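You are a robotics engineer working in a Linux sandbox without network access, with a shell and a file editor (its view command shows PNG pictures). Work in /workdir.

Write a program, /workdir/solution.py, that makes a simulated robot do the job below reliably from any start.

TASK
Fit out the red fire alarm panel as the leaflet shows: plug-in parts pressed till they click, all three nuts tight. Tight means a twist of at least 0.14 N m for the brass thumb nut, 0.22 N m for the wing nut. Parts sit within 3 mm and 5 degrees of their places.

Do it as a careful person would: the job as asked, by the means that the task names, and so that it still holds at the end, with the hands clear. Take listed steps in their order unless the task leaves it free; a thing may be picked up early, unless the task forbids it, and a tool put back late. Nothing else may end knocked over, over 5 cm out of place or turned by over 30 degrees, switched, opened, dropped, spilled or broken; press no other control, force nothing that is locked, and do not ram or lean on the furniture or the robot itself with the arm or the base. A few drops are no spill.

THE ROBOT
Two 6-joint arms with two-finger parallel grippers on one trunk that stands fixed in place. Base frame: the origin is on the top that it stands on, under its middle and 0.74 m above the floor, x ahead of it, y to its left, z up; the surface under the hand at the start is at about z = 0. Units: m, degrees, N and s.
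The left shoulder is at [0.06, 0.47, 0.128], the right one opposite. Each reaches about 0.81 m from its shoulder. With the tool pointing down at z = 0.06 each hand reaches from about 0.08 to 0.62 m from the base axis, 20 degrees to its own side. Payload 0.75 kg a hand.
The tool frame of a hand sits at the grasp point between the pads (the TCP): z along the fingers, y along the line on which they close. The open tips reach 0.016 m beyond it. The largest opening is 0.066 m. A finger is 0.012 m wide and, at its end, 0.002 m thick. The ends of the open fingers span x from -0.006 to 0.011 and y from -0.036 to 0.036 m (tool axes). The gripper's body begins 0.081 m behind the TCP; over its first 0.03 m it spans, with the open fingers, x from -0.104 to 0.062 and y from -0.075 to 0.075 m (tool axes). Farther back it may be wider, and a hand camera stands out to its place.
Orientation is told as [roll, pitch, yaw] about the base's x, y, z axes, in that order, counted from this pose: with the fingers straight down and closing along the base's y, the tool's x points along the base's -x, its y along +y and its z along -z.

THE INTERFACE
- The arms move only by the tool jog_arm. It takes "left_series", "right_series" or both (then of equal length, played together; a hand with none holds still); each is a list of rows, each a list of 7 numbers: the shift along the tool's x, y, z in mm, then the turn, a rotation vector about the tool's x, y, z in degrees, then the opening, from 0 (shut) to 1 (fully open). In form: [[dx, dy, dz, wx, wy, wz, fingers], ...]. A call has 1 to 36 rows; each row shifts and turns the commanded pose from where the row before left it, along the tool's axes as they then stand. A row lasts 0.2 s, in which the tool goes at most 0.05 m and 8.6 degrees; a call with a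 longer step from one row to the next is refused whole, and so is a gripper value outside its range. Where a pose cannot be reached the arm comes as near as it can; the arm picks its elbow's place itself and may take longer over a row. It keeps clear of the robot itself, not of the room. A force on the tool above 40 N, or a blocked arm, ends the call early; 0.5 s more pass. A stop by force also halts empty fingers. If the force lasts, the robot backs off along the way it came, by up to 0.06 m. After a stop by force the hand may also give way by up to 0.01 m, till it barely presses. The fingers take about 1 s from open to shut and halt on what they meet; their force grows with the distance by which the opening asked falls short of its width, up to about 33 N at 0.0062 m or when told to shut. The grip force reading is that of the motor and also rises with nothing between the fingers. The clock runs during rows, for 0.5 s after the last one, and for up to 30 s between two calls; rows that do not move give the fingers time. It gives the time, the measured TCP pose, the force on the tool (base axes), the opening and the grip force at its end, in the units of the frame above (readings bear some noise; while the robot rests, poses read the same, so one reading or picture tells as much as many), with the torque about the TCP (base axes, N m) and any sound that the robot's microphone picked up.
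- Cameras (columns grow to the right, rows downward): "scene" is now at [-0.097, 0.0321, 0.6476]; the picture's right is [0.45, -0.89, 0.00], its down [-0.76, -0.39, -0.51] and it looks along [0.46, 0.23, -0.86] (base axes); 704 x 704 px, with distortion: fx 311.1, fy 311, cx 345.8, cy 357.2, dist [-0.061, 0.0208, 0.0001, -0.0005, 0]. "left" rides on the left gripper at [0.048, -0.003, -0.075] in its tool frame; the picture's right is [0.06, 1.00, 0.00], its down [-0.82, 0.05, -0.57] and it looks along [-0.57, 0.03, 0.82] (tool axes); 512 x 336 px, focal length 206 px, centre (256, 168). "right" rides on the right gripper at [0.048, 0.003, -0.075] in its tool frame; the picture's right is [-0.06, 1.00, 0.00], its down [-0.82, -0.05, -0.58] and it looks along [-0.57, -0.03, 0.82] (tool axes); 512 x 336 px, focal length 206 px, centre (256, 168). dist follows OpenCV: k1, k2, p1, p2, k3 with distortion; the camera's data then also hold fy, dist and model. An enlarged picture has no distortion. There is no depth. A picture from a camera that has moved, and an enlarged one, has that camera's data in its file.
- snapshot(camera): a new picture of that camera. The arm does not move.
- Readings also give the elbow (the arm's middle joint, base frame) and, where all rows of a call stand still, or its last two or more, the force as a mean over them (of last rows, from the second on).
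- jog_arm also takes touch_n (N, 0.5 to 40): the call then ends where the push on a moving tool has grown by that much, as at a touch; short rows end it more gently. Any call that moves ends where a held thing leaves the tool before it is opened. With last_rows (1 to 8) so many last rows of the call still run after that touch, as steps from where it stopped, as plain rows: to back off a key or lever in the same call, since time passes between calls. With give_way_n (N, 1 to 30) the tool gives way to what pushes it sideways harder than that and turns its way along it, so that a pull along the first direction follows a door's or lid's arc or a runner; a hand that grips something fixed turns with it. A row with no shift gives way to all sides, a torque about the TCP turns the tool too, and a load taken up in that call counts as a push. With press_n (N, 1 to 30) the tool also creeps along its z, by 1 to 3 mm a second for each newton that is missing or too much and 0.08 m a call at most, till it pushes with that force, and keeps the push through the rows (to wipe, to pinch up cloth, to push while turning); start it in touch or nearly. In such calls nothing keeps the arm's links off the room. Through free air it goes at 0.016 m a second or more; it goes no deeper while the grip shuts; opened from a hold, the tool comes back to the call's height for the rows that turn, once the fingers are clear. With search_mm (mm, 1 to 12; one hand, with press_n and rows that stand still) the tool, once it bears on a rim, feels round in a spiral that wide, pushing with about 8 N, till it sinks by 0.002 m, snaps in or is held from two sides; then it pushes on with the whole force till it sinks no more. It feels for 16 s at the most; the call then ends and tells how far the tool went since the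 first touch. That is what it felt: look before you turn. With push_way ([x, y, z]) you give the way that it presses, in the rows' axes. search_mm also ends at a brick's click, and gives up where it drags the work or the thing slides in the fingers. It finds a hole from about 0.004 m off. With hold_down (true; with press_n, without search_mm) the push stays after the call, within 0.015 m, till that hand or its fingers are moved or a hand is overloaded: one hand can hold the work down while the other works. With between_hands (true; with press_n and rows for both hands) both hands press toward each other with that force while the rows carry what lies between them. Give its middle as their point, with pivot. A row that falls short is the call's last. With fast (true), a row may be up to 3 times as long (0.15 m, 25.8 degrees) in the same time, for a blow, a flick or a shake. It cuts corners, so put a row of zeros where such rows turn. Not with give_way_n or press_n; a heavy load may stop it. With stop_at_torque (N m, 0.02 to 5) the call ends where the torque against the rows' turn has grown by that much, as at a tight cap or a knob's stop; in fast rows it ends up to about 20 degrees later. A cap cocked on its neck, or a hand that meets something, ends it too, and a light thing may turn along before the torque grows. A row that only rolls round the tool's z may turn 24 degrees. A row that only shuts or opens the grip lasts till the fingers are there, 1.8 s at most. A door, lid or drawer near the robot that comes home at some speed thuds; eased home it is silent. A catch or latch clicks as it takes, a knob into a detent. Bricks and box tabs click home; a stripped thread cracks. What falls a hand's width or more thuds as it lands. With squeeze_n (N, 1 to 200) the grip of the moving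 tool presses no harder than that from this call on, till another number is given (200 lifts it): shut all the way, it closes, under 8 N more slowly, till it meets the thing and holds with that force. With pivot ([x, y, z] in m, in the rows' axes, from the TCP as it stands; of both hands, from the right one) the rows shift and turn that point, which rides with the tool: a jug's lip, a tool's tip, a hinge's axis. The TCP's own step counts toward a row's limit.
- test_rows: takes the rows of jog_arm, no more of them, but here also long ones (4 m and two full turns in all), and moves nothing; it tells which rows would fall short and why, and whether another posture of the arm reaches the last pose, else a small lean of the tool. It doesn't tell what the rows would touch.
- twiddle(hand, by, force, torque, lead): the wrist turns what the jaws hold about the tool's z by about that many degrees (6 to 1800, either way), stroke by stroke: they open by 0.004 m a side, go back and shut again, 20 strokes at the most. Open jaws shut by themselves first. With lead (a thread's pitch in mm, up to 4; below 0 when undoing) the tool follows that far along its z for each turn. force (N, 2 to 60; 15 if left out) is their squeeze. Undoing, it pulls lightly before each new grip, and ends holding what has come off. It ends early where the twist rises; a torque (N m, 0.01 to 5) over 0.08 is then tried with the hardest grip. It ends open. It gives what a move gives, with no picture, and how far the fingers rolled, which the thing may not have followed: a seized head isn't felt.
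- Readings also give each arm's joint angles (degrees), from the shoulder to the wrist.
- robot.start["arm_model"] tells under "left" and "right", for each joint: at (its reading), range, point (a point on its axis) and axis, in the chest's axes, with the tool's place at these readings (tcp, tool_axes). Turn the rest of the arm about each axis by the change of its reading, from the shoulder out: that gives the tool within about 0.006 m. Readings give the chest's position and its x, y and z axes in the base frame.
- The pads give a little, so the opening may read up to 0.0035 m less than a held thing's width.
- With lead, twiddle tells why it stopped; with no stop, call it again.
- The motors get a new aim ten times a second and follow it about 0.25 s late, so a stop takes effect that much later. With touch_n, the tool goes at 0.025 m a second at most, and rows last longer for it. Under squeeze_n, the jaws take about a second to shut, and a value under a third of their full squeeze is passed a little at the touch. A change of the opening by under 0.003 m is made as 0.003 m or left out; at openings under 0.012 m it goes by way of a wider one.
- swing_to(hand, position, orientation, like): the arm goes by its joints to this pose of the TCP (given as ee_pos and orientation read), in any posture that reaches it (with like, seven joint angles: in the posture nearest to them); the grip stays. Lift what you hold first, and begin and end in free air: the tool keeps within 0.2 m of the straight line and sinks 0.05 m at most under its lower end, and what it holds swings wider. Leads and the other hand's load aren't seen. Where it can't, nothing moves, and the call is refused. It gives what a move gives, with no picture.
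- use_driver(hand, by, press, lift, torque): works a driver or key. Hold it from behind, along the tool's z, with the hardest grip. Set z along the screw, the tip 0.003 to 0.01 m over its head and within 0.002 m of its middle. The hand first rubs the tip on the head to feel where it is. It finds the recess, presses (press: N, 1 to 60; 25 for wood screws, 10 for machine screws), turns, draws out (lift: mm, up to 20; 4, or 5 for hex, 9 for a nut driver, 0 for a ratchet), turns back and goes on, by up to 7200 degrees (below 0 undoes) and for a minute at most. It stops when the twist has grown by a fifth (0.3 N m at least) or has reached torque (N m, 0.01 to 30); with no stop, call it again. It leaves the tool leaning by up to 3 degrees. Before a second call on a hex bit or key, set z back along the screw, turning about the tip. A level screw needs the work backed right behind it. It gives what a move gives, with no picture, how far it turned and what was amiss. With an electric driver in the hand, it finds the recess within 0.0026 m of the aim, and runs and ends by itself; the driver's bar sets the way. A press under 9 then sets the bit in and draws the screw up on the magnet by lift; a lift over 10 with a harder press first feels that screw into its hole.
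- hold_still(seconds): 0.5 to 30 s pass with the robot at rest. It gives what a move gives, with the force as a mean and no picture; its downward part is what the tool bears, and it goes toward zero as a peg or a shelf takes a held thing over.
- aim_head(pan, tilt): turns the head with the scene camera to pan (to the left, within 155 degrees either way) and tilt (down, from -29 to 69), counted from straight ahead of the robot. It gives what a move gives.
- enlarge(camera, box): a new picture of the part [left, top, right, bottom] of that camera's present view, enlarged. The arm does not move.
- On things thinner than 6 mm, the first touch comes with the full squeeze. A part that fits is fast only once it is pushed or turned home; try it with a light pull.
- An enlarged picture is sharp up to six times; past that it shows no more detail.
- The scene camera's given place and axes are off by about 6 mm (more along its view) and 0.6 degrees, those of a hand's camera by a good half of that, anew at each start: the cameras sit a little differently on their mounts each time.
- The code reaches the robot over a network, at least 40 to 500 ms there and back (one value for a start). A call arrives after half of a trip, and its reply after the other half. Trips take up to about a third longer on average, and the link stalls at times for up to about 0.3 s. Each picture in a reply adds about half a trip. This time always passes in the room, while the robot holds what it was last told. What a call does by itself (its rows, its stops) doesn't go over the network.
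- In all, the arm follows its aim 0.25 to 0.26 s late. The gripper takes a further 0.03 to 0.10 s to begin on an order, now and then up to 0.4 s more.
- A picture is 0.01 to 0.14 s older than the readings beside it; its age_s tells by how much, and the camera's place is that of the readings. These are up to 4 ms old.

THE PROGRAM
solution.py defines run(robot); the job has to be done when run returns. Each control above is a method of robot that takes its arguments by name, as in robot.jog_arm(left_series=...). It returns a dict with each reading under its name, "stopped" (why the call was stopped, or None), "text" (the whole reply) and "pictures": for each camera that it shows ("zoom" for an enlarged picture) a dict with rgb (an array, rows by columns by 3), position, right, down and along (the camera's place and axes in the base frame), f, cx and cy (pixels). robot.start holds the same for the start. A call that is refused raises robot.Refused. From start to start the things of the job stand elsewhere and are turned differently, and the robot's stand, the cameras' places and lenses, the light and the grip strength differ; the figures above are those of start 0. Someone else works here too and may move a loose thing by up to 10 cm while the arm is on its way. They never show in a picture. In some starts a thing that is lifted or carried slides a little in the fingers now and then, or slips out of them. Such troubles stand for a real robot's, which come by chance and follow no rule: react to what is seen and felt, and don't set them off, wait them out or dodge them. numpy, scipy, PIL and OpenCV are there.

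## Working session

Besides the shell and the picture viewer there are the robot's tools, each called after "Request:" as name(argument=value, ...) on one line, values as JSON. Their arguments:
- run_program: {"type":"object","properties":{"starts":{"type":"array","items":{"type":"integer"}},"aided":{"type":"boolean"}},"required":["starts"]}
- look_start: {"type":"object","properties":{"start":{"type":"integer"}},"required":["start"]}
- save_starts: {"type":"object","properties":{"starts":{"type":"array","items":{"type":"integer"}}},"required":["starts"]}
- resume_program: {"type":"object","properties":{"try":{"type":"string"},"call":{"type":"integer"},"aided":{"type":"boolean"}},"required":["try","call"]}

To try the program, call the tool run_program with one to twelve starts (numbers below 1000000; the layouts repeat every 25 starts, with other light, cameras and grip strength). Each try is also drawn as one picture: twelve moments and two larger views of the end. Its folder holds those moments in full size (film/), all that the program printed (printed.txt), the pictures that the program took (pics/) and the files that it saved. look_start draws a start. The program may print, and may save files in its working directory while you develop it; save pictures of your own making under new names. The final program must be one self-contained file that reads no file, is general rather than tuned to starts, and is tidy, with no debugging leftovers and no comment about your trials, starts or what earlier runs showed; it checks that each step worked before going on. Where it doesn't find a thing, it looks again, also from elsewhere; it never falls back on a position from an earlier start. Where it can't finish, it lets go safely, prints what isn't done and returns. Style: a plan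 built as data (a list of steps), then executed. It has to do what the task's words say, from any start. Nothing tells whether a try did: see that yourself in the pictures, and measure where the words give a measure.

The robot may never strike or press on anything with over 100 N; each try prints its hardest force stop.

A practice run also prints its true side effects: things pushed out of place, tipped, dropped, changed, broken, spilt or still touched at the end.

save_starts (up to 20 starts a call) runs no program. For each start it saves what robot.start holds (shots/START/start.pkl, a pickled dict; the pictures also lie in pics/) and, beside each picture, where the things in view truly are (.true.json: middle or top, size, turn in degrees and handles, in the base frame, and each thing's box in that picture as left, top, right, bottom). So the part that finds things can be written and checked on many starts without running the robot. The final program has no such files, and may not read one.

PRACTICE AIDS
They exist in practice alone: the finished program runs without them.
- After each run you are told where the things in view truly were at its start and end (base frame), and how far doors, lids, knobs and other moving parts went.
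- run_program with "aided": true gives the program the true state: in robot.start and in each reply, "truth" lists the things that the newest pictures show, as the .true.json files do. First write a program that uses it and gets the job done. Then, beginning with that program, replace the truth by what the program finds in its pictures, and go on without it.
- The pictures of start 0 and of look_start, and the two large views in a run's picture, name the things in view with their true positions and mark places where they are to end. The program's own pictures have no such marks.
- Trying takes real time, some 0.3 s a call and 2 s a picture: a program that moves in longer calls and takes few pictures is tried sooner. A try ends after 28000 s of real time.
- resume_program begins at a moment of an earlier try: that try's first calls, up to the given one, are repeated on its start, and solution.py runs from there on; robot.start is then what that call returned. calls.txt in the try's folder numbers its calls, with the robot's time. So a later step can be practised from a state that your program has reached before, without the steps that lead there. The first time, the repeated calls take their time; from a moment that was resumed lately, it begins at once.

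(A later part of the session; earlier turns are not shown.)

```bash
cd /workdir && sed -n 270,318p src/k_job.py && cat src/l_plan.py && cat src/j_planning.py
```

```text
        stiffness, spreads = doubt((1.5 * MM, 1.5 * MM, 0.5 * MM), (0.15 * DEG, 0.15 * DEG, 0.5 * DEG)), (5, 2.5, 1.3, 0.9)

        def fit_of(base, shape, reach=0):
            others = [t.body for t in self.others(base) if t.fitted and t is not self.case]
            starts = [T for _, T in search(views[-1], shape, [base.T], reach, others, keep=2)] if reach else [base.T]
            return max((refine(views, shape, T, stiffness, others, spreads) for T in starts), key=lambda f: f.score, default=Fit(base.T))

        base = self.of_kind(step.base)[0]
        fit = fit_of(base, base.kind.shape)
        if fit.score < 0.42:
            fit = max(fit, fit_of(base, base.kind.shape, 0.012), key=lambda f: f.score - 0.08 * (f is not fit))
        if fit.score < 0.25:
            self.case.examined, self.stale = False, True
            raise Trouble("the panel is not where it was")
        self.move_panel(fit.T @ inverse(base.T))
        if (base is self.case or step.twist) and (fit := fit_of(self.case, CASE.close)).score > 0.42:
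            self.move_panel(fit.T @ inverse(self.case.T))

    def fit_seated(self, view, thing, step):
        others, tips, spreads = self.around(thing), (0.5 if step.twist else 2) * DEG, (7, 3.5, 1.8, 1)
        stiffness = doubt((1.2 * MM, 1.2 * MM, 2 * MM), (tips, tips, 8 * DEG))
        guess = pose((*self.seat(step)[:2, 3], thing.T[2, 3]), upright(thing.T))
        fit = refine([view], thing.shape, guess, stiffness, others, spreads)
        if fit.score < 0.5:
            yaws = range(0, 360 // thing.kind.turns if step.twist else 1, 15)
            poses = [shift(z=z * MM) @ guess @ turn(z=yaw * DEG) for z in ((0,) if thing.wound else (0, 5)) for yaw in yaws]
            fits = [refine([view], thing.shape, T, stiffness, others, spreads) for _, T in search(view, thing.shape, poses, 4 * MM, others)]
            fit = max([fit, *fits], key=lambda f: f.score - 0.05 * (f is not fit))
        return fit

    def sight_seated(self, arm, thing, step):
        """Fits a part in its seat, for its height and the way it points; one that is not there counts as loose again.

        A nut on its stud tells by itself how the panel has crept."""
        view = arm.look(thing.middle, norm(thing.kind.size) / 2 + 0.028)
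        if step.twist and (fit := self.fit_seated(view, thing, step)).score > 0.4 and self.sits(fit.T, step):
            self.move_panel(shift(*(fit.T - self.seat(step))[:2, 3]))
        else:
            self.sight_panel([view], step)
            fit = self.fit_seated(view, thing, step)
        if fit.score < 0.3 or not self.sits(fit.T, step):
            if not thing.wound:
                thing.T, thing.fitted, thing.examined = fit.T, False, False
            raise Trouble(f"the {thing.kind.name} is not in its seat")
        thing.T = upright(fit.T)

    # Handling ----------------------------------------------------------------

    def pick(self, thing, route):
# ---------------------------------------------------------------------------
# The plan, as the leaflet shows it. Places are millimetres in the frame of the case or the board.
# ---------------------------------------------------------------------------

class Step(collections.namedtuple("Step", "kind base place depth clicks twist tilt_cost", defaults=(False, 0, 5))):
    """depth: how far the part sinks into its seat. twist: what makes a nut tight. tilt_cost: how much a slanted grasp harms."""

    @property
    def entered(self):
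        """The greatest height over its seat at which a part is surely in."""
        return self.depth - 1.4 if self.clicks or self.twist else 2.6


PLAN = [
    Step(BOARD, CASE, (-20, 43, 16), 11, tilt_cost=2),
    *(Step(THUMB_NUT, BOARD, (x + 20, y - 43, 2), 9, twist=0.14, tilt_cost=1) for x, y in STUDS),
    *(Step(plug, BOARD, (x, 36, 2), 8, clicks=True)
      for plug, x in ((ORANGE_PLUG, -57), (BLUE_PLUG, -19), (YELLOW_PLUG, 19), (WHITE_PLUG, 57))),
    *(Step(CARD, BOARD, (x, -8, 2), 10, clicks=True) for x in (-76, -42)),
    *(Step(RELAY, BOARD, (x, 2, 2), 6, clicks=True) for x in (42, 74)),
    Step(BUZZER, BOARD, (60, -32, 2), 5.2, clicks=True),
    *(Step(FUSE, BOARD, (x, -36, 2), 7, clicks=True) for x in (-12, 24)),
    Step(DISPLAY, CASE, (113, -60, 36), 6, clicks=True),
    Step(SUPPLY, CASE, (118, 52, 6), 10),
    *(Step(BATTERY, CASE, (x, -62, 6), 10, tilt_cost=1) for x in (-87, 23)),
    Step(STRAP, CASE, (*TALL_STUD, 59), 16, tilt_cost=1),
    Step(WING_NUT, CASE, (*TALL_STUD, 71), 13, twist=0.22, tilt_cost=0),
]


def run(robot):
    job, left = Job(robot), list(PLAN)
    if job.persist(job.prepare):
        while left and job.persist(functools.partial(job.advance, left[0])):
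            left.pop(0)
    job.persist(job.withdraw)
    print("Not done: " + ", ".join(step.kind.name for step in left) + "." if left else "The panel is fitted out.")
# ---------------------------------------------------------------------------
# Planning: which hand takes a thing how, and where it is set down for a new grasp if one will not do.
# ---------------------------------------------------------------------------

ROOM_BLOCKS = blocks(np.eye(4), spans([(-500, 1000, -1500, 1500, -100, 0), (735, 1000, -1500, 1500, 0, 1000),
                                       span(-30, 0, 140, 100, 60, 700)]))
EASY_LOW, EASY_HIGH = np.array([[-170, -100, 29, -125, 15, -168], [170, 68.5, 148, 125, 120, 168]]) * DEG
EASE = np.array([10, 6, 30, 70, 20, 25]) * DEG
UNEASE = np.array([1, 1, 3, 2, 1, 1])
MOST_TILT = 50 * DEG
HOVER = 0.04
SPARE_OPENING = 7
COST_OF_SETTING_DOWN = 3.0
COST_OF_STANDING_A_CARD = 5.0
EYE = (0.048, 0, -0.075)    # about where a hand's camera is in the tool's frame


def obstacles(things):
    """A thing that is out of sight counts where it was last seen."""
    lost = [blocks(t.last_seen, t.kind.hull) for t in things if t.T is None and t.last_seen is not None]
    return np.vstack([ROOM_BLOCKS, ROBOT_BLOCKS, *(thing.blocks for thing in placed(things)), *lost])


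def opening_for(width):
    """How far the fingers open, in millimetres, to take or leave something so wide."""
    return min(max(width + SPARE_OPENING, 13), FULL_OPENING / MM)


def tilts(tools):
    return np.arccos(np.clip(-tools[..., 2, 2], -1, 1))


def ways_to_set_down(thing, askew):
    """Upright, or as it lies; one that cannot be stood up in one move may go on another face.

    A wing nut rights itself from a lean, and lies still only on its wings' ends."""
    kind, now = thing.kind, levelled(thing.T)
    lying = bool(now[2, 2] < 0.5)
    if kind is WING_NUT:
        return [UPRIGHT, turn(x=34 * DEG), ON_WINGS] + [thing.T] * (lying and askew)
    roundabout = lying and (now[2, 2] < -0.5 or all(abs(now[2, axis]) > 0.5 for axis, _, _ in kind.grips if axis < 2) and kind.turns < 3)
    return [UPRIGHT] + [now] * lying + [rest for rest in kind.rests if abs(rest[2, 2]) < 0.5 and roundabout]


def posture_cost(q):
    room = np.nan_to_num(np.minimum(q - EASY_LOW, EASY_HIGH - q), nan=-1)
    return np.where((room > 0).all(-1), np.maximum(1 - room / EASE, 0) ** 2 @ UNEASE, np.inf)


def reach_cost(arm, tools):
    """How ill these poses, and those above them, suit an arm."""
    return sum(posture_cost(joint_angles(arm.shoulder, raised(tools, z))) for z in (0, HOVER)) + (tilts(tools) / MOST_TILT) ** 2


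def crowding_cost(tools, widths, fixed, least=0.5 * MM, rises=(0, 0.015, HOVER)):
    """How near the hand comes to other things on its way down to these poses; what lies beneath it counts less."""
    beneath = (fixed[:, 3:5].min(1) > 0.045) & (fixed[:, 2] + fixed[:, 5] < 0.02)
    gap, lowest = np.zeros((2, len(tools)))
    for width in np.unique(widths):
        boxes, these = hand_boxes(width, opening_for(width)), widths == width
        gap[these] = np.min([clearance(blocks(raised(tools[these], z), boxes), fixed[~beneath]) for z in rises], 0)
        lowest[these] = clearance(blocks(tools[these], boxes), fixed[beneath])
    free, gap = (gap > least) & (lowest > least - 0.5 * MM), np.minimum(gap, lowest + 3 * MM)
    return np.where(free, 2.5 * np.maximum(1 - gap / (5 * MM), 0) ** 2 + 0.5 * (1 - gap / FAR_ENOUGH), np.inf)


@functools.lru_cache(maxsize=None)
def grasps_of(kind):
    """The tool's poses in a thing's own frame, the widths gripped there, and the cost of each grasp.

    A card is best held so that the hand's camera sees its face."""
    rows, depths = [], {WING_NUT: (4, 2.5), CARD: (2.5, 1, -0.5, -2)}.get(kind, (2.5, 1, -0.5))
    for axis, width, spots in kind.grips:
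        flips = (1, -1) if kind.turns == 1 or axis == 2 else (1,)
        for spot, angle, flip, depth in itertools.product(spots, range(0, 360, 15), flips, depths):
            y = flip * np.eye(3)[axis]
            z = rotation(y * angle * DEG) @ np.eye(3)[axis - 1]
            tool = pose(np.multiply(spot, MM), np.c_[np.cross(y, z), y, z])
            tool = tool @ shift(-PAD_MIDDLE, 0, depth * MM - TIP)
            edge_on = max(1 - abs(unit(apply(tool, EYE) - kind.middle)[0]) / 0.38, 0) if kind is CARD else 0
            rows.append((tool, width, 0.15 * (4 - depth) + 1.5 * norm(spot[:2]) * MM / kind.size.max() + 5 * edge_on))
    tools, widths, costs = map(np.array, zip(*rows))
    own = blocks(np.eye(4), kind.hull)
    free = np.array([clearance(blocks(tool[None], hand_boxes(w + 1, opening_for(w))), own)[0] > 0 for tool, w in zip(tools, widths)])
    return tools[free], widths[free], costs[free]


def clear_spots(things, kind):
    """Spots where a thing can be set down, within reach of both hands and of each."""
    grid = np.array(list(itertools.product(np.arange(0.08, 0.5, 0.02), np.arange(-0.4, 0.41, 0.02), [0])))
    whole_case = [blocks(t.T, spans([span(0, 0, 300, 220, 0, 30)])) for t in placed(things) if t.kind is CASE]
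    radius, fixed = norm(kind.size[:2]) / 2 + 4 * MM, np.vstack([obstacles(things), *whole_case])
    grid[:, 2] = [ground_at(things, point) for point in grid]
    probes = np.array([pose(point) for point in grid])
    rim = np.array(circle(0, 0, 2 * radius, 0, 8))
    level = [point[2] < 8 * MM and all(abs(ground_at(things, point + p) - point[2]) < MM for p in rim) for point in grid]
    cost = np.where(level, 0.0, np.inf)
    for weight, spare, low in ((np.inf, 0, 2), (2, 15, 8), (1, 35, 15), (0.5, 80, 45)):
        side = 2 * (radius / MM + spare)
        cost += np.where(clearance(blocks(probes, spans([span(0, 0, side, side, low, 150)])), fixed) > 0, 0, weight)
    spots = []
    for wish in ((0.17, 0), (0.2, 0), (0.22, 0.15), (0.22, -0.15)):
        best = np.argmin(cost + np.linalg.norm((grid[:, :2] - wish) * (5, 20), axis=1))
        spots += [grid[best]] * bool(np.isfinite(cost[best]))
        cost[np.linalg.norm(grid - grid[best], axis=1) < 0.05] = np.inf
    return spots


class Route:
    """The cheapest chain of grasps that takes a thing from where it is to its seat or, with no seat, out of the way.

    With askew, it may begin with a grasp that is not square to the thing's faces and serves only to fetch it."""

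    def __init__(self, arms, things, thing, seat=None, tilt_cost=0, shunned=(), askew=False):
        self.arms, self.thing, self.kind, self.shunned = arms, thing, thing.kind, shunned
        self.others = [t for t in things if t is not thing]
        self.fixed = obstacles(self.others)
        self.tools, self.widths, self.own_cost = grasps_of(self.kind)
        self.skewed = np.zeros(len(self.tools), bool)
        lying = shift(z=max(0, ground_at(self.others, thing.middle) - apply(thing.T, self.kind.corners)[:, 2].min())) @ thing.T
        if self.kind is WING_NUT and lying[2, 2] < 0.5:
            self.add_grounded_grasps(lying)
        if thing.holder:
            self.add_grasps(inverse(thing.grasp)[None], [thing.width], [0], thing.askew)
        elif askew:
            self.add_skewed_grasps(lying)
        self.held = np.arange(len(self.tools)) < bool(thing.holder)
        self.least_gaps = np.where(self.held, -1.5 * MM, 0.5 * MM)
        self.seat, self.stations, self.station_costs = seat, [], np.zeros((0, len(arms), len(self.tools)))
        self.seat_costs = np.full((len(arms), len(self.tools)), np.inf)
        if thing.holder:
            self.first_costs = self.seat_costs.copy()
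            self.first_costs[arms.index(thing.holder), 0] = 0
        else:
            self.first_costs, variants = self.site_costs(lying, as_found=True)
        if seat is not None:
            self.seat_costs = self.site_costs(seat)[0] + np.where(self.skewed, np.inf, tilt_cost * (tilts(self.tools) / (45 * DEG)) ** 2)
        self.solve()
        if self.cost > COST_OF_SETTING_DOWN + 1 + self.first_costs.min():
            self.add_stations()
        self.works = bool(np.isfinite(self.cost))
        self.arm, self.width, self.askew = arms[self.first[0]], self.widths[self.first[1]], self.skewed[self.first[1]]
        if not thing.holder:
            self.grasp = inverse(self.kind.likenesses[variants[self.first]] @ self.tools[self.first[1]])

    def add_grasps(self, tools, widths, costs, skewed):
        self.tools, self.widths, self.own_cost = np.vstack([tools, self.tools]), np.r_[widths, self.widths], np.r_[costs, self.own_cost]
        self.skewed = np.r_[np.full(len(tools), skewed), self.skewed]

    def add_skewed_grasps(self, T):
        """Adds grasps from every side that a hand can reach, with the fingertips clear of the ground."""
        angles = list(itertools.product(range(0, 360, 10), range(-48, 49, 8), (-24, -12, 0, 12, 24)))
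        axes, corners = Rotation.from_euler("ZYX", angles, degrees=True).as_matrix() @ TOOL_DOWN, apply(T, self.kind.corners)
        for axis, _, spots in self.kind.grips:
            skews = np.arccos(np.minimum(np.abs(axes[:, :, 1] @ T[:3, axis]), 1)) * (self.kind.turns < 3 or axis == 2)
            for spot in apply(T, np.multiply(spots, MM)):
                tools = np.array([pose(spot, R) for R in axes]) @ shift(-PAD_MIDDLE, 0, 2.5 * MM - TIP)
                widths = 2 * np.ceil(np.abs(axes[:, :, 1] @ (corners - spot).T).max(1) / MM)
                slope, heel = np.abs(axes[:, 2, 1]) * (widths / 2 + 5.5) * MM, np.abs(axes[:, 2, 0]) * 5.5 * MM
                tips = np.maximum(spot[2] - 2 * MM, corners[:, 2].min() + slope + heel + 1.5 * MM)
                tools[:, 2, 3] += tips - (spot[2] - 2 * MM)
                keep = (skews < 40 * DEG) & (widths < 58) & (tilts(tools) < MOST_TILT) & (tips + slope - heel < corners[:, 2].max() - 3 * MM)
                keep[keep] = np.isfinite(np.min([reach_cost(arm, tools[keep]) for arm in self.arms], 0))
                self.add_grasps(inverse(T) @ tools[keep], widths[keep], 2 + (skews[keep] / (15 * DEG)) ** 2, True)

    def add_grounded_grasps(self, T):
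        """Adds grasps that take a lying wing nut however it has rolled, with a fingertip down on the ground."""
        across, ground, middle = unit(T[:3, 0] * (1, 1, 0.7)), apply(T, self.kind.corners)[:, 2].min(), apply(T, (0, 0, 0.011))
        for y, pitch in itertools.product((across, -across), np.arange(-48, 49, 8) * DEG):
            down = unit(y * y[2] - UP)
            z = rotation(y * pitch) @ down
            tool = pose(axes=np.c_[np.cross(y, z), y, z])
            toe = apply(tool, (PAD_MIDDLE + np.clip(-20 * tool[2, 0], -5.7, 6) * MM, 0, TIP))
            tool[:3, 3] = middle + down * (ground + (1.1 + 24.5 * abs(y[2])) * MM - middle[2]) / down[2] - toe
            self.add_grasps((inverse(T) @ tool)[None], [35.5], [0.8 + abs(y[2]) * (4 + 30 * pitch ** 2)], False)

    def turning_cost(self, T):
        """A thing that is held askew cannot be turned over."""
        return np.where(self.skewed & (T[2, :3] @ self.thing.T[2, :3] < 0.8), np.inf, 0)

    def site_costs(self, T, as_found=False):
        """The cost of each grasp for each arm at a pose of the thing, and which of its likenesses that is for."""
        tools = (T @ self.kind.likenesses)[:, None] @ self.tools
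        costs = np.full((len(self.arms), *tools.shape[:2]), np.inf)
        upright = tilts(tools) < (MOST_TILT if T[2, 3] < 0.07 else 80 * DEG) + 8 * DEG * self.held
        for cost, arm in zip(costs, self.arms):
            cost[upright] = reach_cost(arm, tools[upright])
            if as_found:
                cost[upright] += 0.15 * np.nan_to_num(np.abs(joint_angles(arm.shoulder, tools[upright]) - arm.joints)).max(1)
            for shunned_arm, tool in self.shunned:
                cost += 2.0 * (shunned_arm is arm) * (np.abs(tools - tool)[..., :3, :] * (1, 1, 1, 10) < 0.35).all((-1, -2))
        usable = np.isfinite(costs).any(0)
        grasp = np.nonzero(usable)[1]
        costs[:, usable] += crowding_cost(tools[usable], self.widths[grasp], self.fixed, self.least_gaps[grasp])
        return costs.min(1) + self.own_cost + self.turning_cost(T), costs.argmin(1)

    def add_stations(self):
        """Adds places to set the thing down; those that the route uses are then weighed with the things round them."""
        kind, tables, spots = self.kind, [], clear_spots(self.others, self.kind)
        for rest in ways_to_set_down(self.thing, bool(self.skewed.any())):
            lying = kind.resting(rest, 0, 0, 0)
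            tools = (lying @ kind.likenesses)[:, None] @ self.tools
            variant, grasp = np.nonzero(tilts(tools) < MOST_TILT + 8 * DEG * self.held)
            low = crowding_cost(tools[variant, grasp], self.widths[grasp], ROOM_BLOCKS[:1], self.least_gaps[grasp], (0,))
            low += COST_OF_STANDING_A_CARD / 2 * (kind is CARD and lying[2, 2] > 0.5)
            variant, grasp, low = (a[np.isfinite(low)] for a in (variant, grasp, low))
            for spot, yaw in itertools.product(spots, range(0, 360 // (kind.turns if rest is UPRIGHT else 1), 30)):
                place = pose(spot) @ turn(z=yaw * DEG)
                table = np.full(self.seat_costs.shape, np.inf)
                for row, arm in zip(table, self.arms):
                    np.minimum.at(row, grasp, reach_cost(arm, place @ tools[variant, grasp]) + low)
                self.stations.append(place @ lying)
                tables.append(table + self.own_cost + self.turning_cost(lying))
        if self.thing.holder and self.seat is None:
            self.stations.append(self.thing.T)
            tables.append(self.site_costs(self.thing.T)[0] + 6)
        self.station_costs, weighed = np.array(tables).reshape(-1, *self.seat_costs.shape), set()
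        for _ in range(40):
            unweighed = set(self.solve()) - weighed
            if not unweighed:
                break
            for i in unweighed:
                self.station_costs[i] = np.maximum(self.station_costs[i], self.site_costs(self.stations[i])[0])
            weighed |= unweighed

    def solve(self):
        """Works back from the seat; gives the numbers of the stations on the best route."""
        holding, levels = self.seat_costs, []
        for _ in range(0 if not self.stations else 1 if self.seat is None else 2):
            onward = (self.station_costs + (0 if self.seat is None else holding)).reshape(len(self.stations), -1)
            via = self.station_costs + (onward.min(1) + COST_OF_SETTING_DOWN)[:, None, None]
            levels.append((np.where(via.min(0) < self.seat_costs, via.argmin(0), -1), onward.argmin(1)))
            holding = np.minimum(self.seat_costs, via.min(0))
        total = self.first_costs + holding
        self.cost, self.first = total.min(), np.unravel_index(total.argmin(), total.shape)
        state, used = self.first, []
        for choice, onward in reversed(levels):
            if choice[state] < 0:
                break
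            used.append(choice[state])
            state = np.unravel_index(onward[used[-1]], total.shape)
        self.station = self.stations[used[0]] if used else None
        return used

    def next_pose(self):
        """Where the held thing goes next, turned as suits the hand best."""
        T = self.seat if self.station is None else self.station
        return T @ self.kind.likenesses[self.site_costs(T)[1][self.first]]


class Wrench:
    """The arm that turns a nut on its stud from above, and the first and last angles of its wrist."""

    def __init__(self, arms, others, nut):
        self.nut, (self.width, height, inset) = nut, (15, 3.2, 1.5) if nut.kind is WING_NUT else (20, 7.2, 0.7)
        self.grasp, self.sweep = pose((0, 0, height * MM + TIP), TOOL_DOWN) @ shift(-inset * MM), round(nut.kind.size[0] / MM)
        choices, angles = [], np.linspace(EASY_LOW[5], EASY_HIGH[5], 23) * 0.98
        for arm in arms:
            q = joint_angles(arm.shoulder, nut.T @ self.grasp)
            ease = reach_cost(arm, nut.T @ self.grasp @ turn(z=-q[5])) if np.isfinite(q).all() else np.inf
            if np.isfinite(ease):
                tools = np.array([nut.T @ self.grasp @ turn(z=a - q[5]) for a in angles])
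                free = np.isfinite(crowding_cost(tools, np.full(len(tools), self.sweep), obstacles(others), MM, (0,)))
                runs = [[a for a, _ in run] for clear, run in itertools.groupby(zip(angles, free), lambda p: p[1]) if clear]
                choices += [(ease - 0.2 * len(run), arm, run[0], run[-1]) for run in runs if run[-1] - run[0] > 2.2 * math.pi / nut.kind.turns]
        if not choices:
            raise Trouble(f"the {nut.kind.name} cannot be turned")
        _, self.arm, self.first, self.last = min(choices, key=lambda c: c[0])

    def start(self):
        """The tool's pose at which the next stroke begins."""
        wrist = joint_angles(self.arm.shoulder, self.nut.T @ self.grasp)[5]
        begin = self.first + (wrist - self.first) % (2 * math.pi / self.nut.kind.turns)
        return self.nut.T @ turn(z=wrist - begin) @ self.grasp


def fingertip_on(arms, others, thing):
    """The arm with which shut fingers can bear on the middle of a seated thing's top, and its tool in the thing's frame."""
    top = thing.T @ shift(z=thing.kind.size[2])
    tools = np.array([top @ turn(z=yaw * DEG) @ turn(y=pitch * DEG) @ pose(axes=TOOL_DOWN) @ shift(-PAD_MIDDLE, 0, -TIP)
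                      for yaw in range(0, 360, 15) for pitch in (0, -10, 10, -20, 20, -30, 30)])
    costs = np.array([reach_cost(arm, tools) for arm in arms]) + 10 * tilts(tools) ** 2
    costs += crowding_cost(tools, np.zeros(len(tools), int), obstacles(others))
    if not np.isfinite(costs.min()):
        raise Trouble(f"the {thing.kind.name} cannot be pressed")
    arm, tool = np.unravel_index(costs.argmin(), costs.shape)
    return arms[arm], inverse(thing.T) @ tools[tool]


def overlook(arm, point, things):
    """A pose of the tool from which its camera sees the bench round a point from above, or None."""
    tools = np.array([pose(point) @ turn(z=yaw * DEG) @ turn(y=pitch * DEG) @ pose(axes=TOOL_DOWN) @ shift(z=-0.19)
                      for yaw in range(0, 360, 15) for pitch in (-30, -15, 0, 15, 30)])
    cost = posture_cost(joint_angles(arm.shoulder, tools)) + 2 * tilts(tools) + np.abs(tools[:, 0, 1])
    cost[clearance(blocks(tools, hand_boxes(0, 66) + np.r_[0, 0, 0, [0.015] * 3]), obstacles(things)) < 6 * MM] = np.inf
    return tools[cost.argmin()] if np.isfinite(cost.min()) else None


def viewpoint(arm, thing, others, near):
    """A pose of the tool, not far from some joints, from which its camera sees a thing's telling faces aslant."""
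    tools = []
    for yaw, pitch, slant, away in itertools.product(range(0, 360, 15), (-45, -25, 0, 25), (18, 38), (0.15, 0.2)):
        R = turn(z=yaw * DEG) @ turn(y=pitch * DEG) @ pose(axes=TOOL_DOWN)
        sight = np.array([-math.sin(slant * DEG), 0, math.cos(slant * DEG)])
        tools.append(pose(thing.middle) @ R @ pose(-arm.mount[:3, 3] - (away + thing.kind.size.max() / 3) * sight))
    tools = np.array(tools)
    eyes, q = (tools @ arm.mount)[:, :3, 3], joint_angles(arm.shoulder, tools)
    sights = unit(thing.middle - eyes)
    faces = thing.T[:3, :1] if thing.kind is CARD else thing.T[:3, thing.kind.turns:3] if thing.kind.marked and thing.kind.turns < 3 else UP[:, None]
    telling = np.abs(sights @ faces).min(1)
    cost = posture_cost(q) + 0.3 * np.nan_to_num(np.abs(q - near)).max(1) + 8 * np.linalg.norm(eyes - thing.middle, axis=1)
    cost += 8 * np.maximum(0.55 - telling, 0) + 3 * np.abs(sights[:, 2] + 0.8)
    roomy = hand_boxes(0, 66) + np.r_[0, 0, 0, [0.01] * 3]
    order = np.argsort(cost)[:min(60, np.isfinite(cost).sum())]
    order = order[clearance(blocks(tools[order], roomy), obstacles([thing, *others])) > 6 * MM][:15]
    if not len(order):
        raise Trouble(f"the {thing.kind.name} cannot be looked at")
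    spots = apply(thing.T, thing.kind.middle + 0.35 * thing.kind.size * list(itertools.product((-1, 0, 1), repeat=3)))
    for i in order:
        view = View(arm.lens, tools[i] @ arm.mount)
        cost[i] += 6 * np.mean(view.cast(view.pixels(spots), bodies_near(others, thing.middle))[0] < view.depth(spots))
    return tools[order[cost[order].argmin()]]


def carried_blocks(arm, jaws, load):
    """The room that a hand needs, with what it holds, while its fingers go to an opening."""
    own = blocks(np.eye(4), hand_boxes(*sorted(round(width / MM) for width in (jaws, arm.opening))))
    return own if load is None else np.vstack([own, blocks(load.grasp, load.kind.hull)])


def moved(own, T):
    return np.c_[apply(T, own[:, :3]), own[:, 3:6], (T[:3, :3] @ own[:, 6:].reshape(-1, 3, 3)).reshape(-1, 9)]


def headroom(arm, T, own, fixed):
    """The least rise over a pose at which the hand has room all round."""
    rises = np.arange(0, 0.125, 0.008)
    tools = np.array([shift(z=z) @ T for z in rises])
    within_reach = np.logical_and.accumulate(np.isfinite(posture_cost(joint_angles(arm.shoulder, tools))) | (rises == 0))
    gap = clearance(np.array([moved(own, tool) for tool in tools[within_reach]]), fixed)
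    return rises[np.argmax(np.minimum(gap, 11 * MM) - 0.04 * rises[within_reach])]


def travel_path(arm, goal, own, fixed):
    """Joints that take the hand clear of everything to the goal."""
    roomy = own + np.r_[0, 0, 0, [4 * MM] * 3, [0] * 9]

    def carried(q):
        return moved(roomy, tool_pose(arm.shoulder, q))

    def ways_out(q):
        T, lowest = tool_pose(arm.shoulder, q), corners_of(carried(q))[..., 2].min()
        inward = (arm.shoulder[:3, 3] - T[:3, 3]) * (1, 1, 0)
        easier = unit(inward) * np.sign(norm(inward) - 0.3)
        poses = [pose(back * easier + max(height - lowest, 0.01) * UP) @ T for height in (0.06, 0.1, 0.16) for back in (0, 0.03, 0.08)]
        above = [p for p in joint_angles(arm.shoulder, np.array(poses)) if np.isfinite(posture_cost(p))]
        above.append(q + np.array([0, -1, 0, 0, 1, 0]) * max(0.12 - lowest, 0.02) / 0.5)
        return [[q], *([q, p] for p in above), *([q, p, np.r_[p[0], -5 * DEG, 100 * DEG, 0, 85 * DEG, p[5]]] for p in above)]

    @functools.lru_cache(maxsize=None)
    def tightness(a, b):
        a, b = np.array(a), np.array(b)
        samples = [a + t * (b - a) for t in np.linspace(0, 1, 2 + int(np.abs((b - a) * (20, 20, 15, 8, 8, 5)).max()))]
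        gaps_along = clearance(np.array([carried(q) for q in samples]), fixed)
        return max(0.0, min(gaps_along[0], gaps_along[-1]) - gaps_along.min() - MM)

    def length(stops):
        return sum(0.15 + np.abs((b - a) * (1.5, 3, 2, 1, 1, 1)).max() for a, b in itertools.pairwise(stops))

    best, least = None, 8 * MM
    for stops in sorted((out + back[::-1] for out in ways_out(arm.joints) for back in ways_out(goal)), key=length):
        worst = max(tightness(tuple(a), tuple(b)) for a, b in itertools.pairwise(stops))
        if worst < least:
            best, least = stops, worst
        if least == 0:
            break
    if best is None:
        raise Trouble(f"no clear way for the {arm.side} arm")
    return [q for a, b in itertools.pairwise(best) for q in [*arm.sweep(b, a), b]]
```

```bash
cd /workdir && cat src/f_arm.py src/h_clearance.py
```

```text
# ---------------------------------------------------------------------------
# The arms: soft joints with friction, whose readings are corrected by a calibration.
# ---------------------------------------------------------------------------

FULL_OPENING = 0.066
FRICTION = np.array([0.13, 0.49, 0.36, 0.14, 0.2, 0.15]) * DEG    # a moving joint trails its aim by this,
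FRICTION_BY_SAG = np.array([0, 0.455, 0, 0, 0, 0])                # by this share of its sag
GIVE = np.array([0.4, 0.42, 0.27, 0.7, 0.8, 3.5]) * DEG           # and by this for each N m of load
LEAST_TURN = np.array([0.02, 0.04, 0.03, 0.05, 0.05, 0.12]) * DEG
COST_OF_TURNING_BACK = np.array([0.3, 8, 1.5, 0.5, 0.5, 0.1])
ROW_LIMITS = np.array([0.0495, 8.5 * DEG])
MOST_ROWS = 36
HARDEST_PUSH = 37.0


class Trouble(Exception):
    """A step that did not work out."""


def zoom_box(pixel, half_height, width, height):
    """The part of a picture round a pixel, of the picture's own shape."""
    half = np.array([width / height, 1]) * np.clip(half_height, height / 12, height / 2)
    middle = np.clip(pixel, half, np.array([width, height]) - half)
    return [float(v) for v in (*(middle - half), *(middle + half))]


class Arm:
    ERRORS = np.r_[[5 * MM] * 3, [0.4 * DEG] * 2, [1 * DEG] * 3, [3 * DEG] * 3, [3.5 * MM] * 3, [0.35 * DEG] * 3]

    def __init__(self, robot, side):
        start = robot.start
        self.robot, self.side = robot, side
        self.given_shoulder = pose(np.add(start["chest position"], start["arm_model"][side]["point"][1]))
        self.lens = start["pictures"][side]
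        self.bias, self.strain, self.pressure, self.clicked = np.zeros(6), 0.0, 0.0, False
        self.take(start)
        self.given_mount = inverse(self.read) @ camera_pose(self.lens)
        self.set_errors(np.zeros(len(self.ERRORS)))
        self.aim, self.aim_known, self.jaws = self.read, False, self.opening

    def set_errors(self, errors):
        """Shift and lean of the shoulder, zeros of the joints, shift and turn of the camera's mount."""
        self.errors = errors
        self.shoulder = nudged(self.given_shoulder, np.r_[errors[:5], 0])
        self.zeros = errors[5:11]
        self.mount = nudged(self.given_mount, errors[11:])

    def camera(self, reading):
        return tool_pose(self.shoulder, reading + self.zeros) @ self.mount

    def error_rates(self, reading, point):
        """The step that each error gives to a thing at this point which is fixed to the camera."""
        q = reading + self.zeros
        tool = tool_pose(self.shoulder, q)
        joints = joint_rates(self.shoulder, q)
        joints[:3] += np.cross(joints[3:].T, point - tool[:3, 3]).T
        mount = lever(point - (tool @ self.mount)[:3, 3]) @ np.kron(np.eye(2), tool[:3, :3])
        return np.c_[lever(point - self.shoulder[:3, 3])[:, :5], joints, mount]

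    @property
    def joints(self):
        return self.reading + self.zeros

    @property
    def twist(self):
        """The torque with which the wrist turns the tool about its own z."""
        return -float(self.torque @ self.read[:3, 2])

    @property
    def tool(self):
        return tool_pose(self.shoulder, self.joints)

    def take(self, reply):
        axes = Rotation.from_euler("xyz", reply[self.side + "_orientation"], degrees=True).as_matrix() @ TOOL_DOWN
        self.set_read(pose(reply[self.side + "_ee_pos"], axes))
        self.opening = reply[self.side + "_opening"]
        self.force = np.array(reply.get(self.side + "_mean force", reply[self.side + "_force"]))
        self.torque = np.array(reply[self.side + "_ft_torque"])
        self.reply, self.lens_to_read = self.listen(reply), None

    def listen(self, reply):
        """Notes a part's snapping home, and its popping out again."""
        for sound in re.findall("snap|click|pop", " ".join(str(value) for key, value in reply.items() if "hear" in key)):
            self.clicked = sound != "pop"
        return reply

    def set_read(self, T):
        self.read, self.reading = T, joint_angles(self.given_shoulder, T)

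    @staticmethod
    def sag(q):
        """How far above a joint its aim lies when friction plays no part."""
        upper_arm, forearm, hand = np.sin([q[1] + 0.2, q[1] + q[2], q[1] + q[2] + q[4]])
        return np.array([0, -0.51 - 1.08 * upper_arm - 0.19 * forearm - 0.14 * hand, -0.41 * forearm, 0, 0, 0]) * DEG

    def friction(self, q):
        return FRICTION + FRICTION_BY_SAG * np.abs(self.sag(q))

    def slack(self):
        return joint_angles(self.given_shoulder, self.aim) - self.reading - self.sag(self.reading) - self.bias - self.strain

    def lose_aim(self):
        """After a call that has moved the commanded pose by itself."""
        self.aim, self.aim_known, self.strain, self.pressure = self.read, False, 0.0, 0.0

    def swing(self, q):
        """Goes to joints that are near by, after which the commanded pose is known exactly."""
        aim = tool_pose(self.given_shoulder, q - self.zeros + self.sag(q))
        angles = Rotation.from_matrix(aim[:3, :3] @ TOOL_DOWN).as_euler("xyz", degrees=True)
        like = np.insert(q * ((-1, 1, 1, -1, 1, -1) if self.side == "left" else 1) / DEG, 2, 0)
        try:
            self.take(self.robot.swing_to(hand=self.side, position=aim[:3, 3].tolist(), orientation=angles.tolist(),
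                                          like=like.tolist()))
        except self.robot.Refused:
            return
        self.aim, self.aim_known, self.bias, self.strain, self.pressure = aim, True, np.zeros(6), 0.0, 0.0
        if self.reply["stopped"]:
            self.lose_aim()

    def send(self, rows, **options):
        self.take(self.robot.jog_arm(**{self.side + "_series": rows}, **options))
        if self.reply["stopped"] or any("out of reach" in key for key in self.reply):
            self.lose_aim()
            return False
        return True

    def row(self, step=(0,) * 6):
        return [*map(float, step), float(np.clip(self.jaws / FULL_OPENING, 0, 1))]

    def holds(self, width, leeway=5):
        return max(width - leeway, 1.5) < self.opening / MM < width + 3

    def grip(self, jaws, **options):
        self.jaws = jaws
        self.send([self.row()] * 2, **options)

    def follow(self, path, push=None, learn=True, rest=1, loose=False, **options):
        """Takes the joints through a list of angles, one to a row, making up for friction and sag.

        push lists a force for each row which the tool is to exert there; loose leaves no pull on the joints.
        Tells whether all rows ran."""
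        if not self.aim_known:
            self.swing(self.joints)
        start, slack = self.reading, self.slack()
        here, aim, rows, travel = start, self.aim, [], np.zeros(6)
        for i, q in enumerate(path):
            step = q - self.zeros - here
            step = step * (np.abs(step) > LEAST_TURN)
            here, travel = here + step, np.where(step * travel < 0, 0, travel) + step
            slack = np.where(step != 0, np.sign(step) * self.friction(here), slack) * (not loose)
            strain = 0 if push is None else GIVE * (joint_rates(self.shoulder, q)[:3].T @ push[i])
            change = difference(tool_pose(self.given_shoulder, here + self.sag(here) + self.bias + slack + strain), aim)
            count = max(1, math.ceil(max(np.linalg.norm(change.reshape(2, 3), axis=1) / ROW_LIMITS)))
            for _ in range(count):
                local = (change.reshape(2, 3) @ aim[:3, :3]) / count
                rows.append(self.row([*local[0] / MM, *local[1] / DEG]))
                aim = aim @ pose(local[0], rotation(local[1]))
        rows += [self.row()] * rest
        if not all(self.send(rows[i:i + MOST_ROWS], **options) for i in range(0, len(rows), MOST_ROWS)):
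            return False
        self.aim, self.strain, self.pressure = aim, strain, 0.0 if push is None else -push[-1][2]
        if learn and push is None:
            slid = (np.abs(travel) > 0.7 * DEG) | ((self.reading - start) * np.sign(travel) > 0.1 * DEG)
            found, friction = self.slack(), self.friction(here)
            excess = np.where(slid, found - slack, found - np.clip(found, -friction, friction))
            self.bias = np.clip(self.bias + (0.6 if norm(change[:3]) < 6 * MM else 0.3) * excess, -DEG, DEG)
        return True

    def relax(self):
        """Takes the strain off the joints, so that the tool stays where it is when it lets go."""
        self.follow([self.joints], learn=False, loose=True)

    def roll(self, angle, stride=23 * DEG, **options):
        """Turns the last joint alone; tells whether it went all the way."""
        count = min(math.ceil(abs(angle) / stride), MOST_ROWS)
        done = self.send([self.row((0, 0, 0, 0, 0, angle / count / DEG))] * count, **options)
        self.aim = self.aim @ turn(z=angle * done)
        return done

    def steer(self, goal, point=None):
        """The joints for a small move; those with much friction turn back only where the others can't do it."""
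        tool, slack = self.tool, self.slack()
        frame = lever(np.zeros(3) if point is None else point - tool[:3, 3])
        frame = frame / np.array([0.2 * MM, 0.2 * MM, 0.7 * MM, 0.35 * DEG, 0.35 * DEG, 0.25 * DEG])[:, None]
        rates, miss = frame @ joint_rates(self.shoulder, self.joints), frame @ difference(goal, tool)
        choices = []
        for free in itertools.product((1,), (0, 1), (0, 1), (0, 1), (0, 1), (1,)):
            step = np.linalg.lstsq(rates * free, miss, rcond=1e-6)[0] * free
            choices.append((norm(rates @ step - miss) ** 2 + COST_OF_TURNING_BACK @ (step * slack < 0), step))
        return self.joints + min(choices, key=lambda c: c[0])[1]

    def is_at(self, goal, within, point=None):
        """Whether the tool, or a point that rides with it, is so near sideways; in height and turn it may be farther."""
        miss = lever(np.zeros(3) if point is None else point - self.tool[:3, 3]) @ difference(goal, self.tool)
        return norm(miss[:2]) < within and abs(miss[2]) < 2 * within and norm(miss[3:]) < within * 1.6 * DEG / MM

    def go(self, path, **options):
        if not self.follow(path, **options):
            raise Trouble(f"the {self.side} arm was stopped: {self.reply['stopped']}")

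    def settle(self, goal, within, point=None, tries=5, learn=True):
        for _ in range(tries):
            if self.is_at(goal, within, point):
                return True
            self.go([self.steer(goal, point)], rest=0, learn=learn)
        return self.is_at(goal, within, point)

    def lower(self, goal, hold, within, point=lambda: None, stride=2.5 * MM):
        """Sinks to a pose by steps that correct the miss sideways; waits at the height hold till that is small."""
        waits = stalls = 0
        while (left := self.tool[2, 3] - goal[2, 3]) > 0.7 * MM and stalls < 3:
            lined_up = waits > 5 or left < hold - 1.5 * MM or self.is_at(raised(goal, left), within, point())
            height = max(left - stride, 0 if lined_up else min(hold, left))
            self.go([self.steer(raised(goal, height), point())], rest=0, learn=height > hold - 0.5 * MM)
            waits += height > left - 0.7 * MM
            stalls += height <= left - 0.7 * MM < self.tool[2, 3] - goal[2, 3] - 0.4 * MM

    def line(self, goal, start=None, stride=0.025):
        """The joints along a straight move of the tool that slows at its end."""
        start = self.tool if start is None else start
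        step = difference(goal, start)
        length, left = max(norm(step[:3]), norm(step[3:]) * 0.2, 1e-6), [0.0]
        while left[-1] + min(stride, 2.5 * MM + 1.5 * left[-1]) < length:
            left.append(left[-1] + min(stride, 2.5 * MM + 1.5 * left[-1]))
        path = joint_angles(self.shoulder, np.array([nudged(start, step * (1 - d / length)) for d in left[::-1]]))
        if np.isnan(path).any():
            raise Trouble(f"out of the {self.side} arm's reach")
        return list(path)

    def slide(self, goal, stride=0.025, learn=True):
        self.go(self.line(goal, stride=stride), learn=learn)

    def press(self, force, depth=0.0):
        """Bears down with a force, and with that of an aim so much lower; gives how far the tool sank."""
        start = self.tool
        forces = np.linspace(self.pressure, force, 2 + int(abs(force - self.pressure) / 6))[1:]
        self.go([joint_angles(self.shoulder, shift(z=-depth) @ start)] * len(forces), push=-np.outer(forces, UP), rest=2)
        return start[2, 3] - self.tool[2, 3]

    def touch_down(self, most):
        """Sinks till the tool meets something, by so much at the most."""
        while most > 0 and not self.clicked:
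            sunk = self.press(2, 2.5 * MM)
            most = most - sunk if sunk > 0.6 * MM else 0

    def press_home(self):
        """Bears down ever harder till there is a click, the arm is near its limit or the tool slips on."""
        floor = self.tool[2, 3] - 5 * MM
        while not self.clicked and max(norm(self.force) + 1, self.pressure) < HARDEST_PUSH and self.tool[2, 3] > floor:
            self.press(self.pressure + np.clip(0.7 * (HARDEST_PUSH - norm(self.force)), 1, 5), MM)

    def feel_round(self):
        """Feels in a spiral for the hole that the held thing has missed."""
        self.send([self.row()] * 2, press_n=8, search_mm=3, push_way=(-self.read[2, :3]).tolist())
        self.swing(self.joints)

    def sweep(self, goal, start=None):
        """The joints along a move in which they all turn evenly."""
        start = self.joints if start is None else start
        probes = [tool_pose(self.shoulder, start + t * (goal - start)) for t in np.linspace(0, 1, 7)]
        steps = np.array([difference(a, b) for a, b in zip(probes[1:], probes)]).reshape(-1, 2, 3)
        count = max(1, math.ceil(6 * (np.linalg.norm(steps, axis=2) / ROW_LIMITS).max() / 0.93))
        return [start + (goal - start) * (i + 1) / count for i in range(count)]

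    def look(self, point=None, radius=None, screens=()):
        """A picture from the hand's camera: the whole view, or so far round a point."""
        if point is None:
            picture = self.listen(self.robot.snapshot(camera=self.side))["pictures"][self.side]
        else:
            wide = View(self.lens, self.camera(self.reading))
            box = zoom_box(wide.pixels(point), wide.f * radius / wide.depth(point), wide.width, wide.height)
            picture = self.listen(self.robot.enlarge(camera=self.side, box=box))["pictures"]["zoom"]
        lens = camera_pose(picture)
        if self.lens_to_read is None:
            self.lens_to_read = inverse(lens) @ self.read
        self.set_read(lens @ self.lens_to_read)
        fingers = finger_screen(round(self.opening / MM))
        view = View(picture, self.camera(self.reading), [(fingers, self.tool), *screens])
        view.reading = self.reading
        return view


# ---------------------------------------------------------------------------
# Clearance. A block is a row of numbers: middle, half size, and a 3 x 3 matrix of axes.
# ---------------------------------------------------------------------------

FAR_ENOUGH = 12 * MM
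PAD_MIDDLE, TIP = 4.3 * MM, 16 * MM


def blocks(T, boxes):
    """Boxes carried by one or many poses."""
    T = T[..., None, :, :]
    middles = (T[..., :3, :3] @ boxes[..., :3, None])[..., 0] + T[..., :3, 3]
    return np.concatenate([middles, np.broadcast_to(boxes[..., 3:], middles.shape),
                           np.broadcast_to(T[..., :3, :3].reshape(*T.shape[:-2], 9), (*middles.shape[:-1], 9))], -1)


@functools.lru_cache(maxsize=None)
def hand_boxes(narrow, wide):
    """The room that the hand needs while its fingers move between two openings, given in millimetres."""
    rows = [(-40, 40, -80, 80, -78, -115), (28, 70, -18, 18, -64, -104), (-120, -36, -28, 28, -100, -169),
            (-45, 45, -50, 50, -112, -245)]
    for side in (-1, 1):
        for near, far in itertools.pairwise((0, 3, 8, 15, 25, 37, 50)):
            rows.append((-0.6 - 0.346 * far, 9.6 + 0.198 * far, side * (narrow / 2 + 0.095 * near),
                         side * (wide / 2 + 1.9 + 0.44 * far), 16 - near, 16 - far))
        rows.append((-26, 33, side * (narrow / 2 + 4), side * (wide / 2 + 32), -34, -81))
    return spans(rows)


def extents(group):
    return (np.abs(group[..., 6:].reshape(*group.shape[:-1], 3, 3)) @ group[..., 3:6, None])[..., 0]


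def gaps(a, b):
    """The distance between the blocks of each pair, or somewhat less; below nothing where they overlap."""
    axes = a[:, 6:].reshape(-1, 3, 3).transpose(0, 2, 1)
    R, t = axes @ b[:, 6:].reshape(-1, 3, 3), axes @ (b[:, :3] - a[:, :3])[..., None]
    size, ha, hb = np.abs(R), a[:, 3:6, None], b[:, None, 3:6]
    i, j = [1, 2, 0], [2, 0, 1]
    of_a = np.abs(t) - ha - (size * hb).sum(2, keepdims=True)
    of_b = np.abs((t * R).sum(1, keepdims=True)) - hb - (size * ha).sum(1, keepdims=True)
    of_both = (np.abs(t[:, j] * R[:, i] - t[:, i] * R[:, j]) - ha[:, i] * size[:, j] - ha[:, j] * size[:, i]
               - hb[..., i] * size[..., j] - hb[..., j] * size[..., i])
    of_both = np.where(size < 0.999, of_both / np.sqrt(np.maximum(1 - R ** 2, 1e-3)), -1.0)
    return np.maximum.reduce([g.max((1, 2)) for g in (of_a, of_b, of_both)])


def clearance(moving, fixed):
    """For each set of moving blocks, the least distance from the fixed ones, counted up to FAR_ENOUGH."""
    least = np.full(len(moving), FAR_ENOUGH)
    reach, size = extents(moving) + FAR_ENOUGH, extents(fixed)
    low, high = moving[..., :3] - reach, moving[..., :3] + reach
    for block, below, above in zip(fixed, fixed[:, :3] - size, fixed[:, :3] + size):
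        if len(moving) and (low.min((0, 1)) < above).all() and (high.max((0, 1)) > below).all():
            which, piece = np.nonzero(((low < above) & (high > below)).all(2))
            np.minimum.at(least, which, gaps(moving[which, piece], np.broadcast_to(block, (len(which), len(block)))))
    return least


def corners_of(group):
    signs = np.array(list(itertools.product((-1, 1), repeat=3)))
    return group[:, None, :3] + (signs * group[:, None, 3:6]) @ group[:, 6:].reshape(-1, 3, 3).transpose(0, 2, 1)
```

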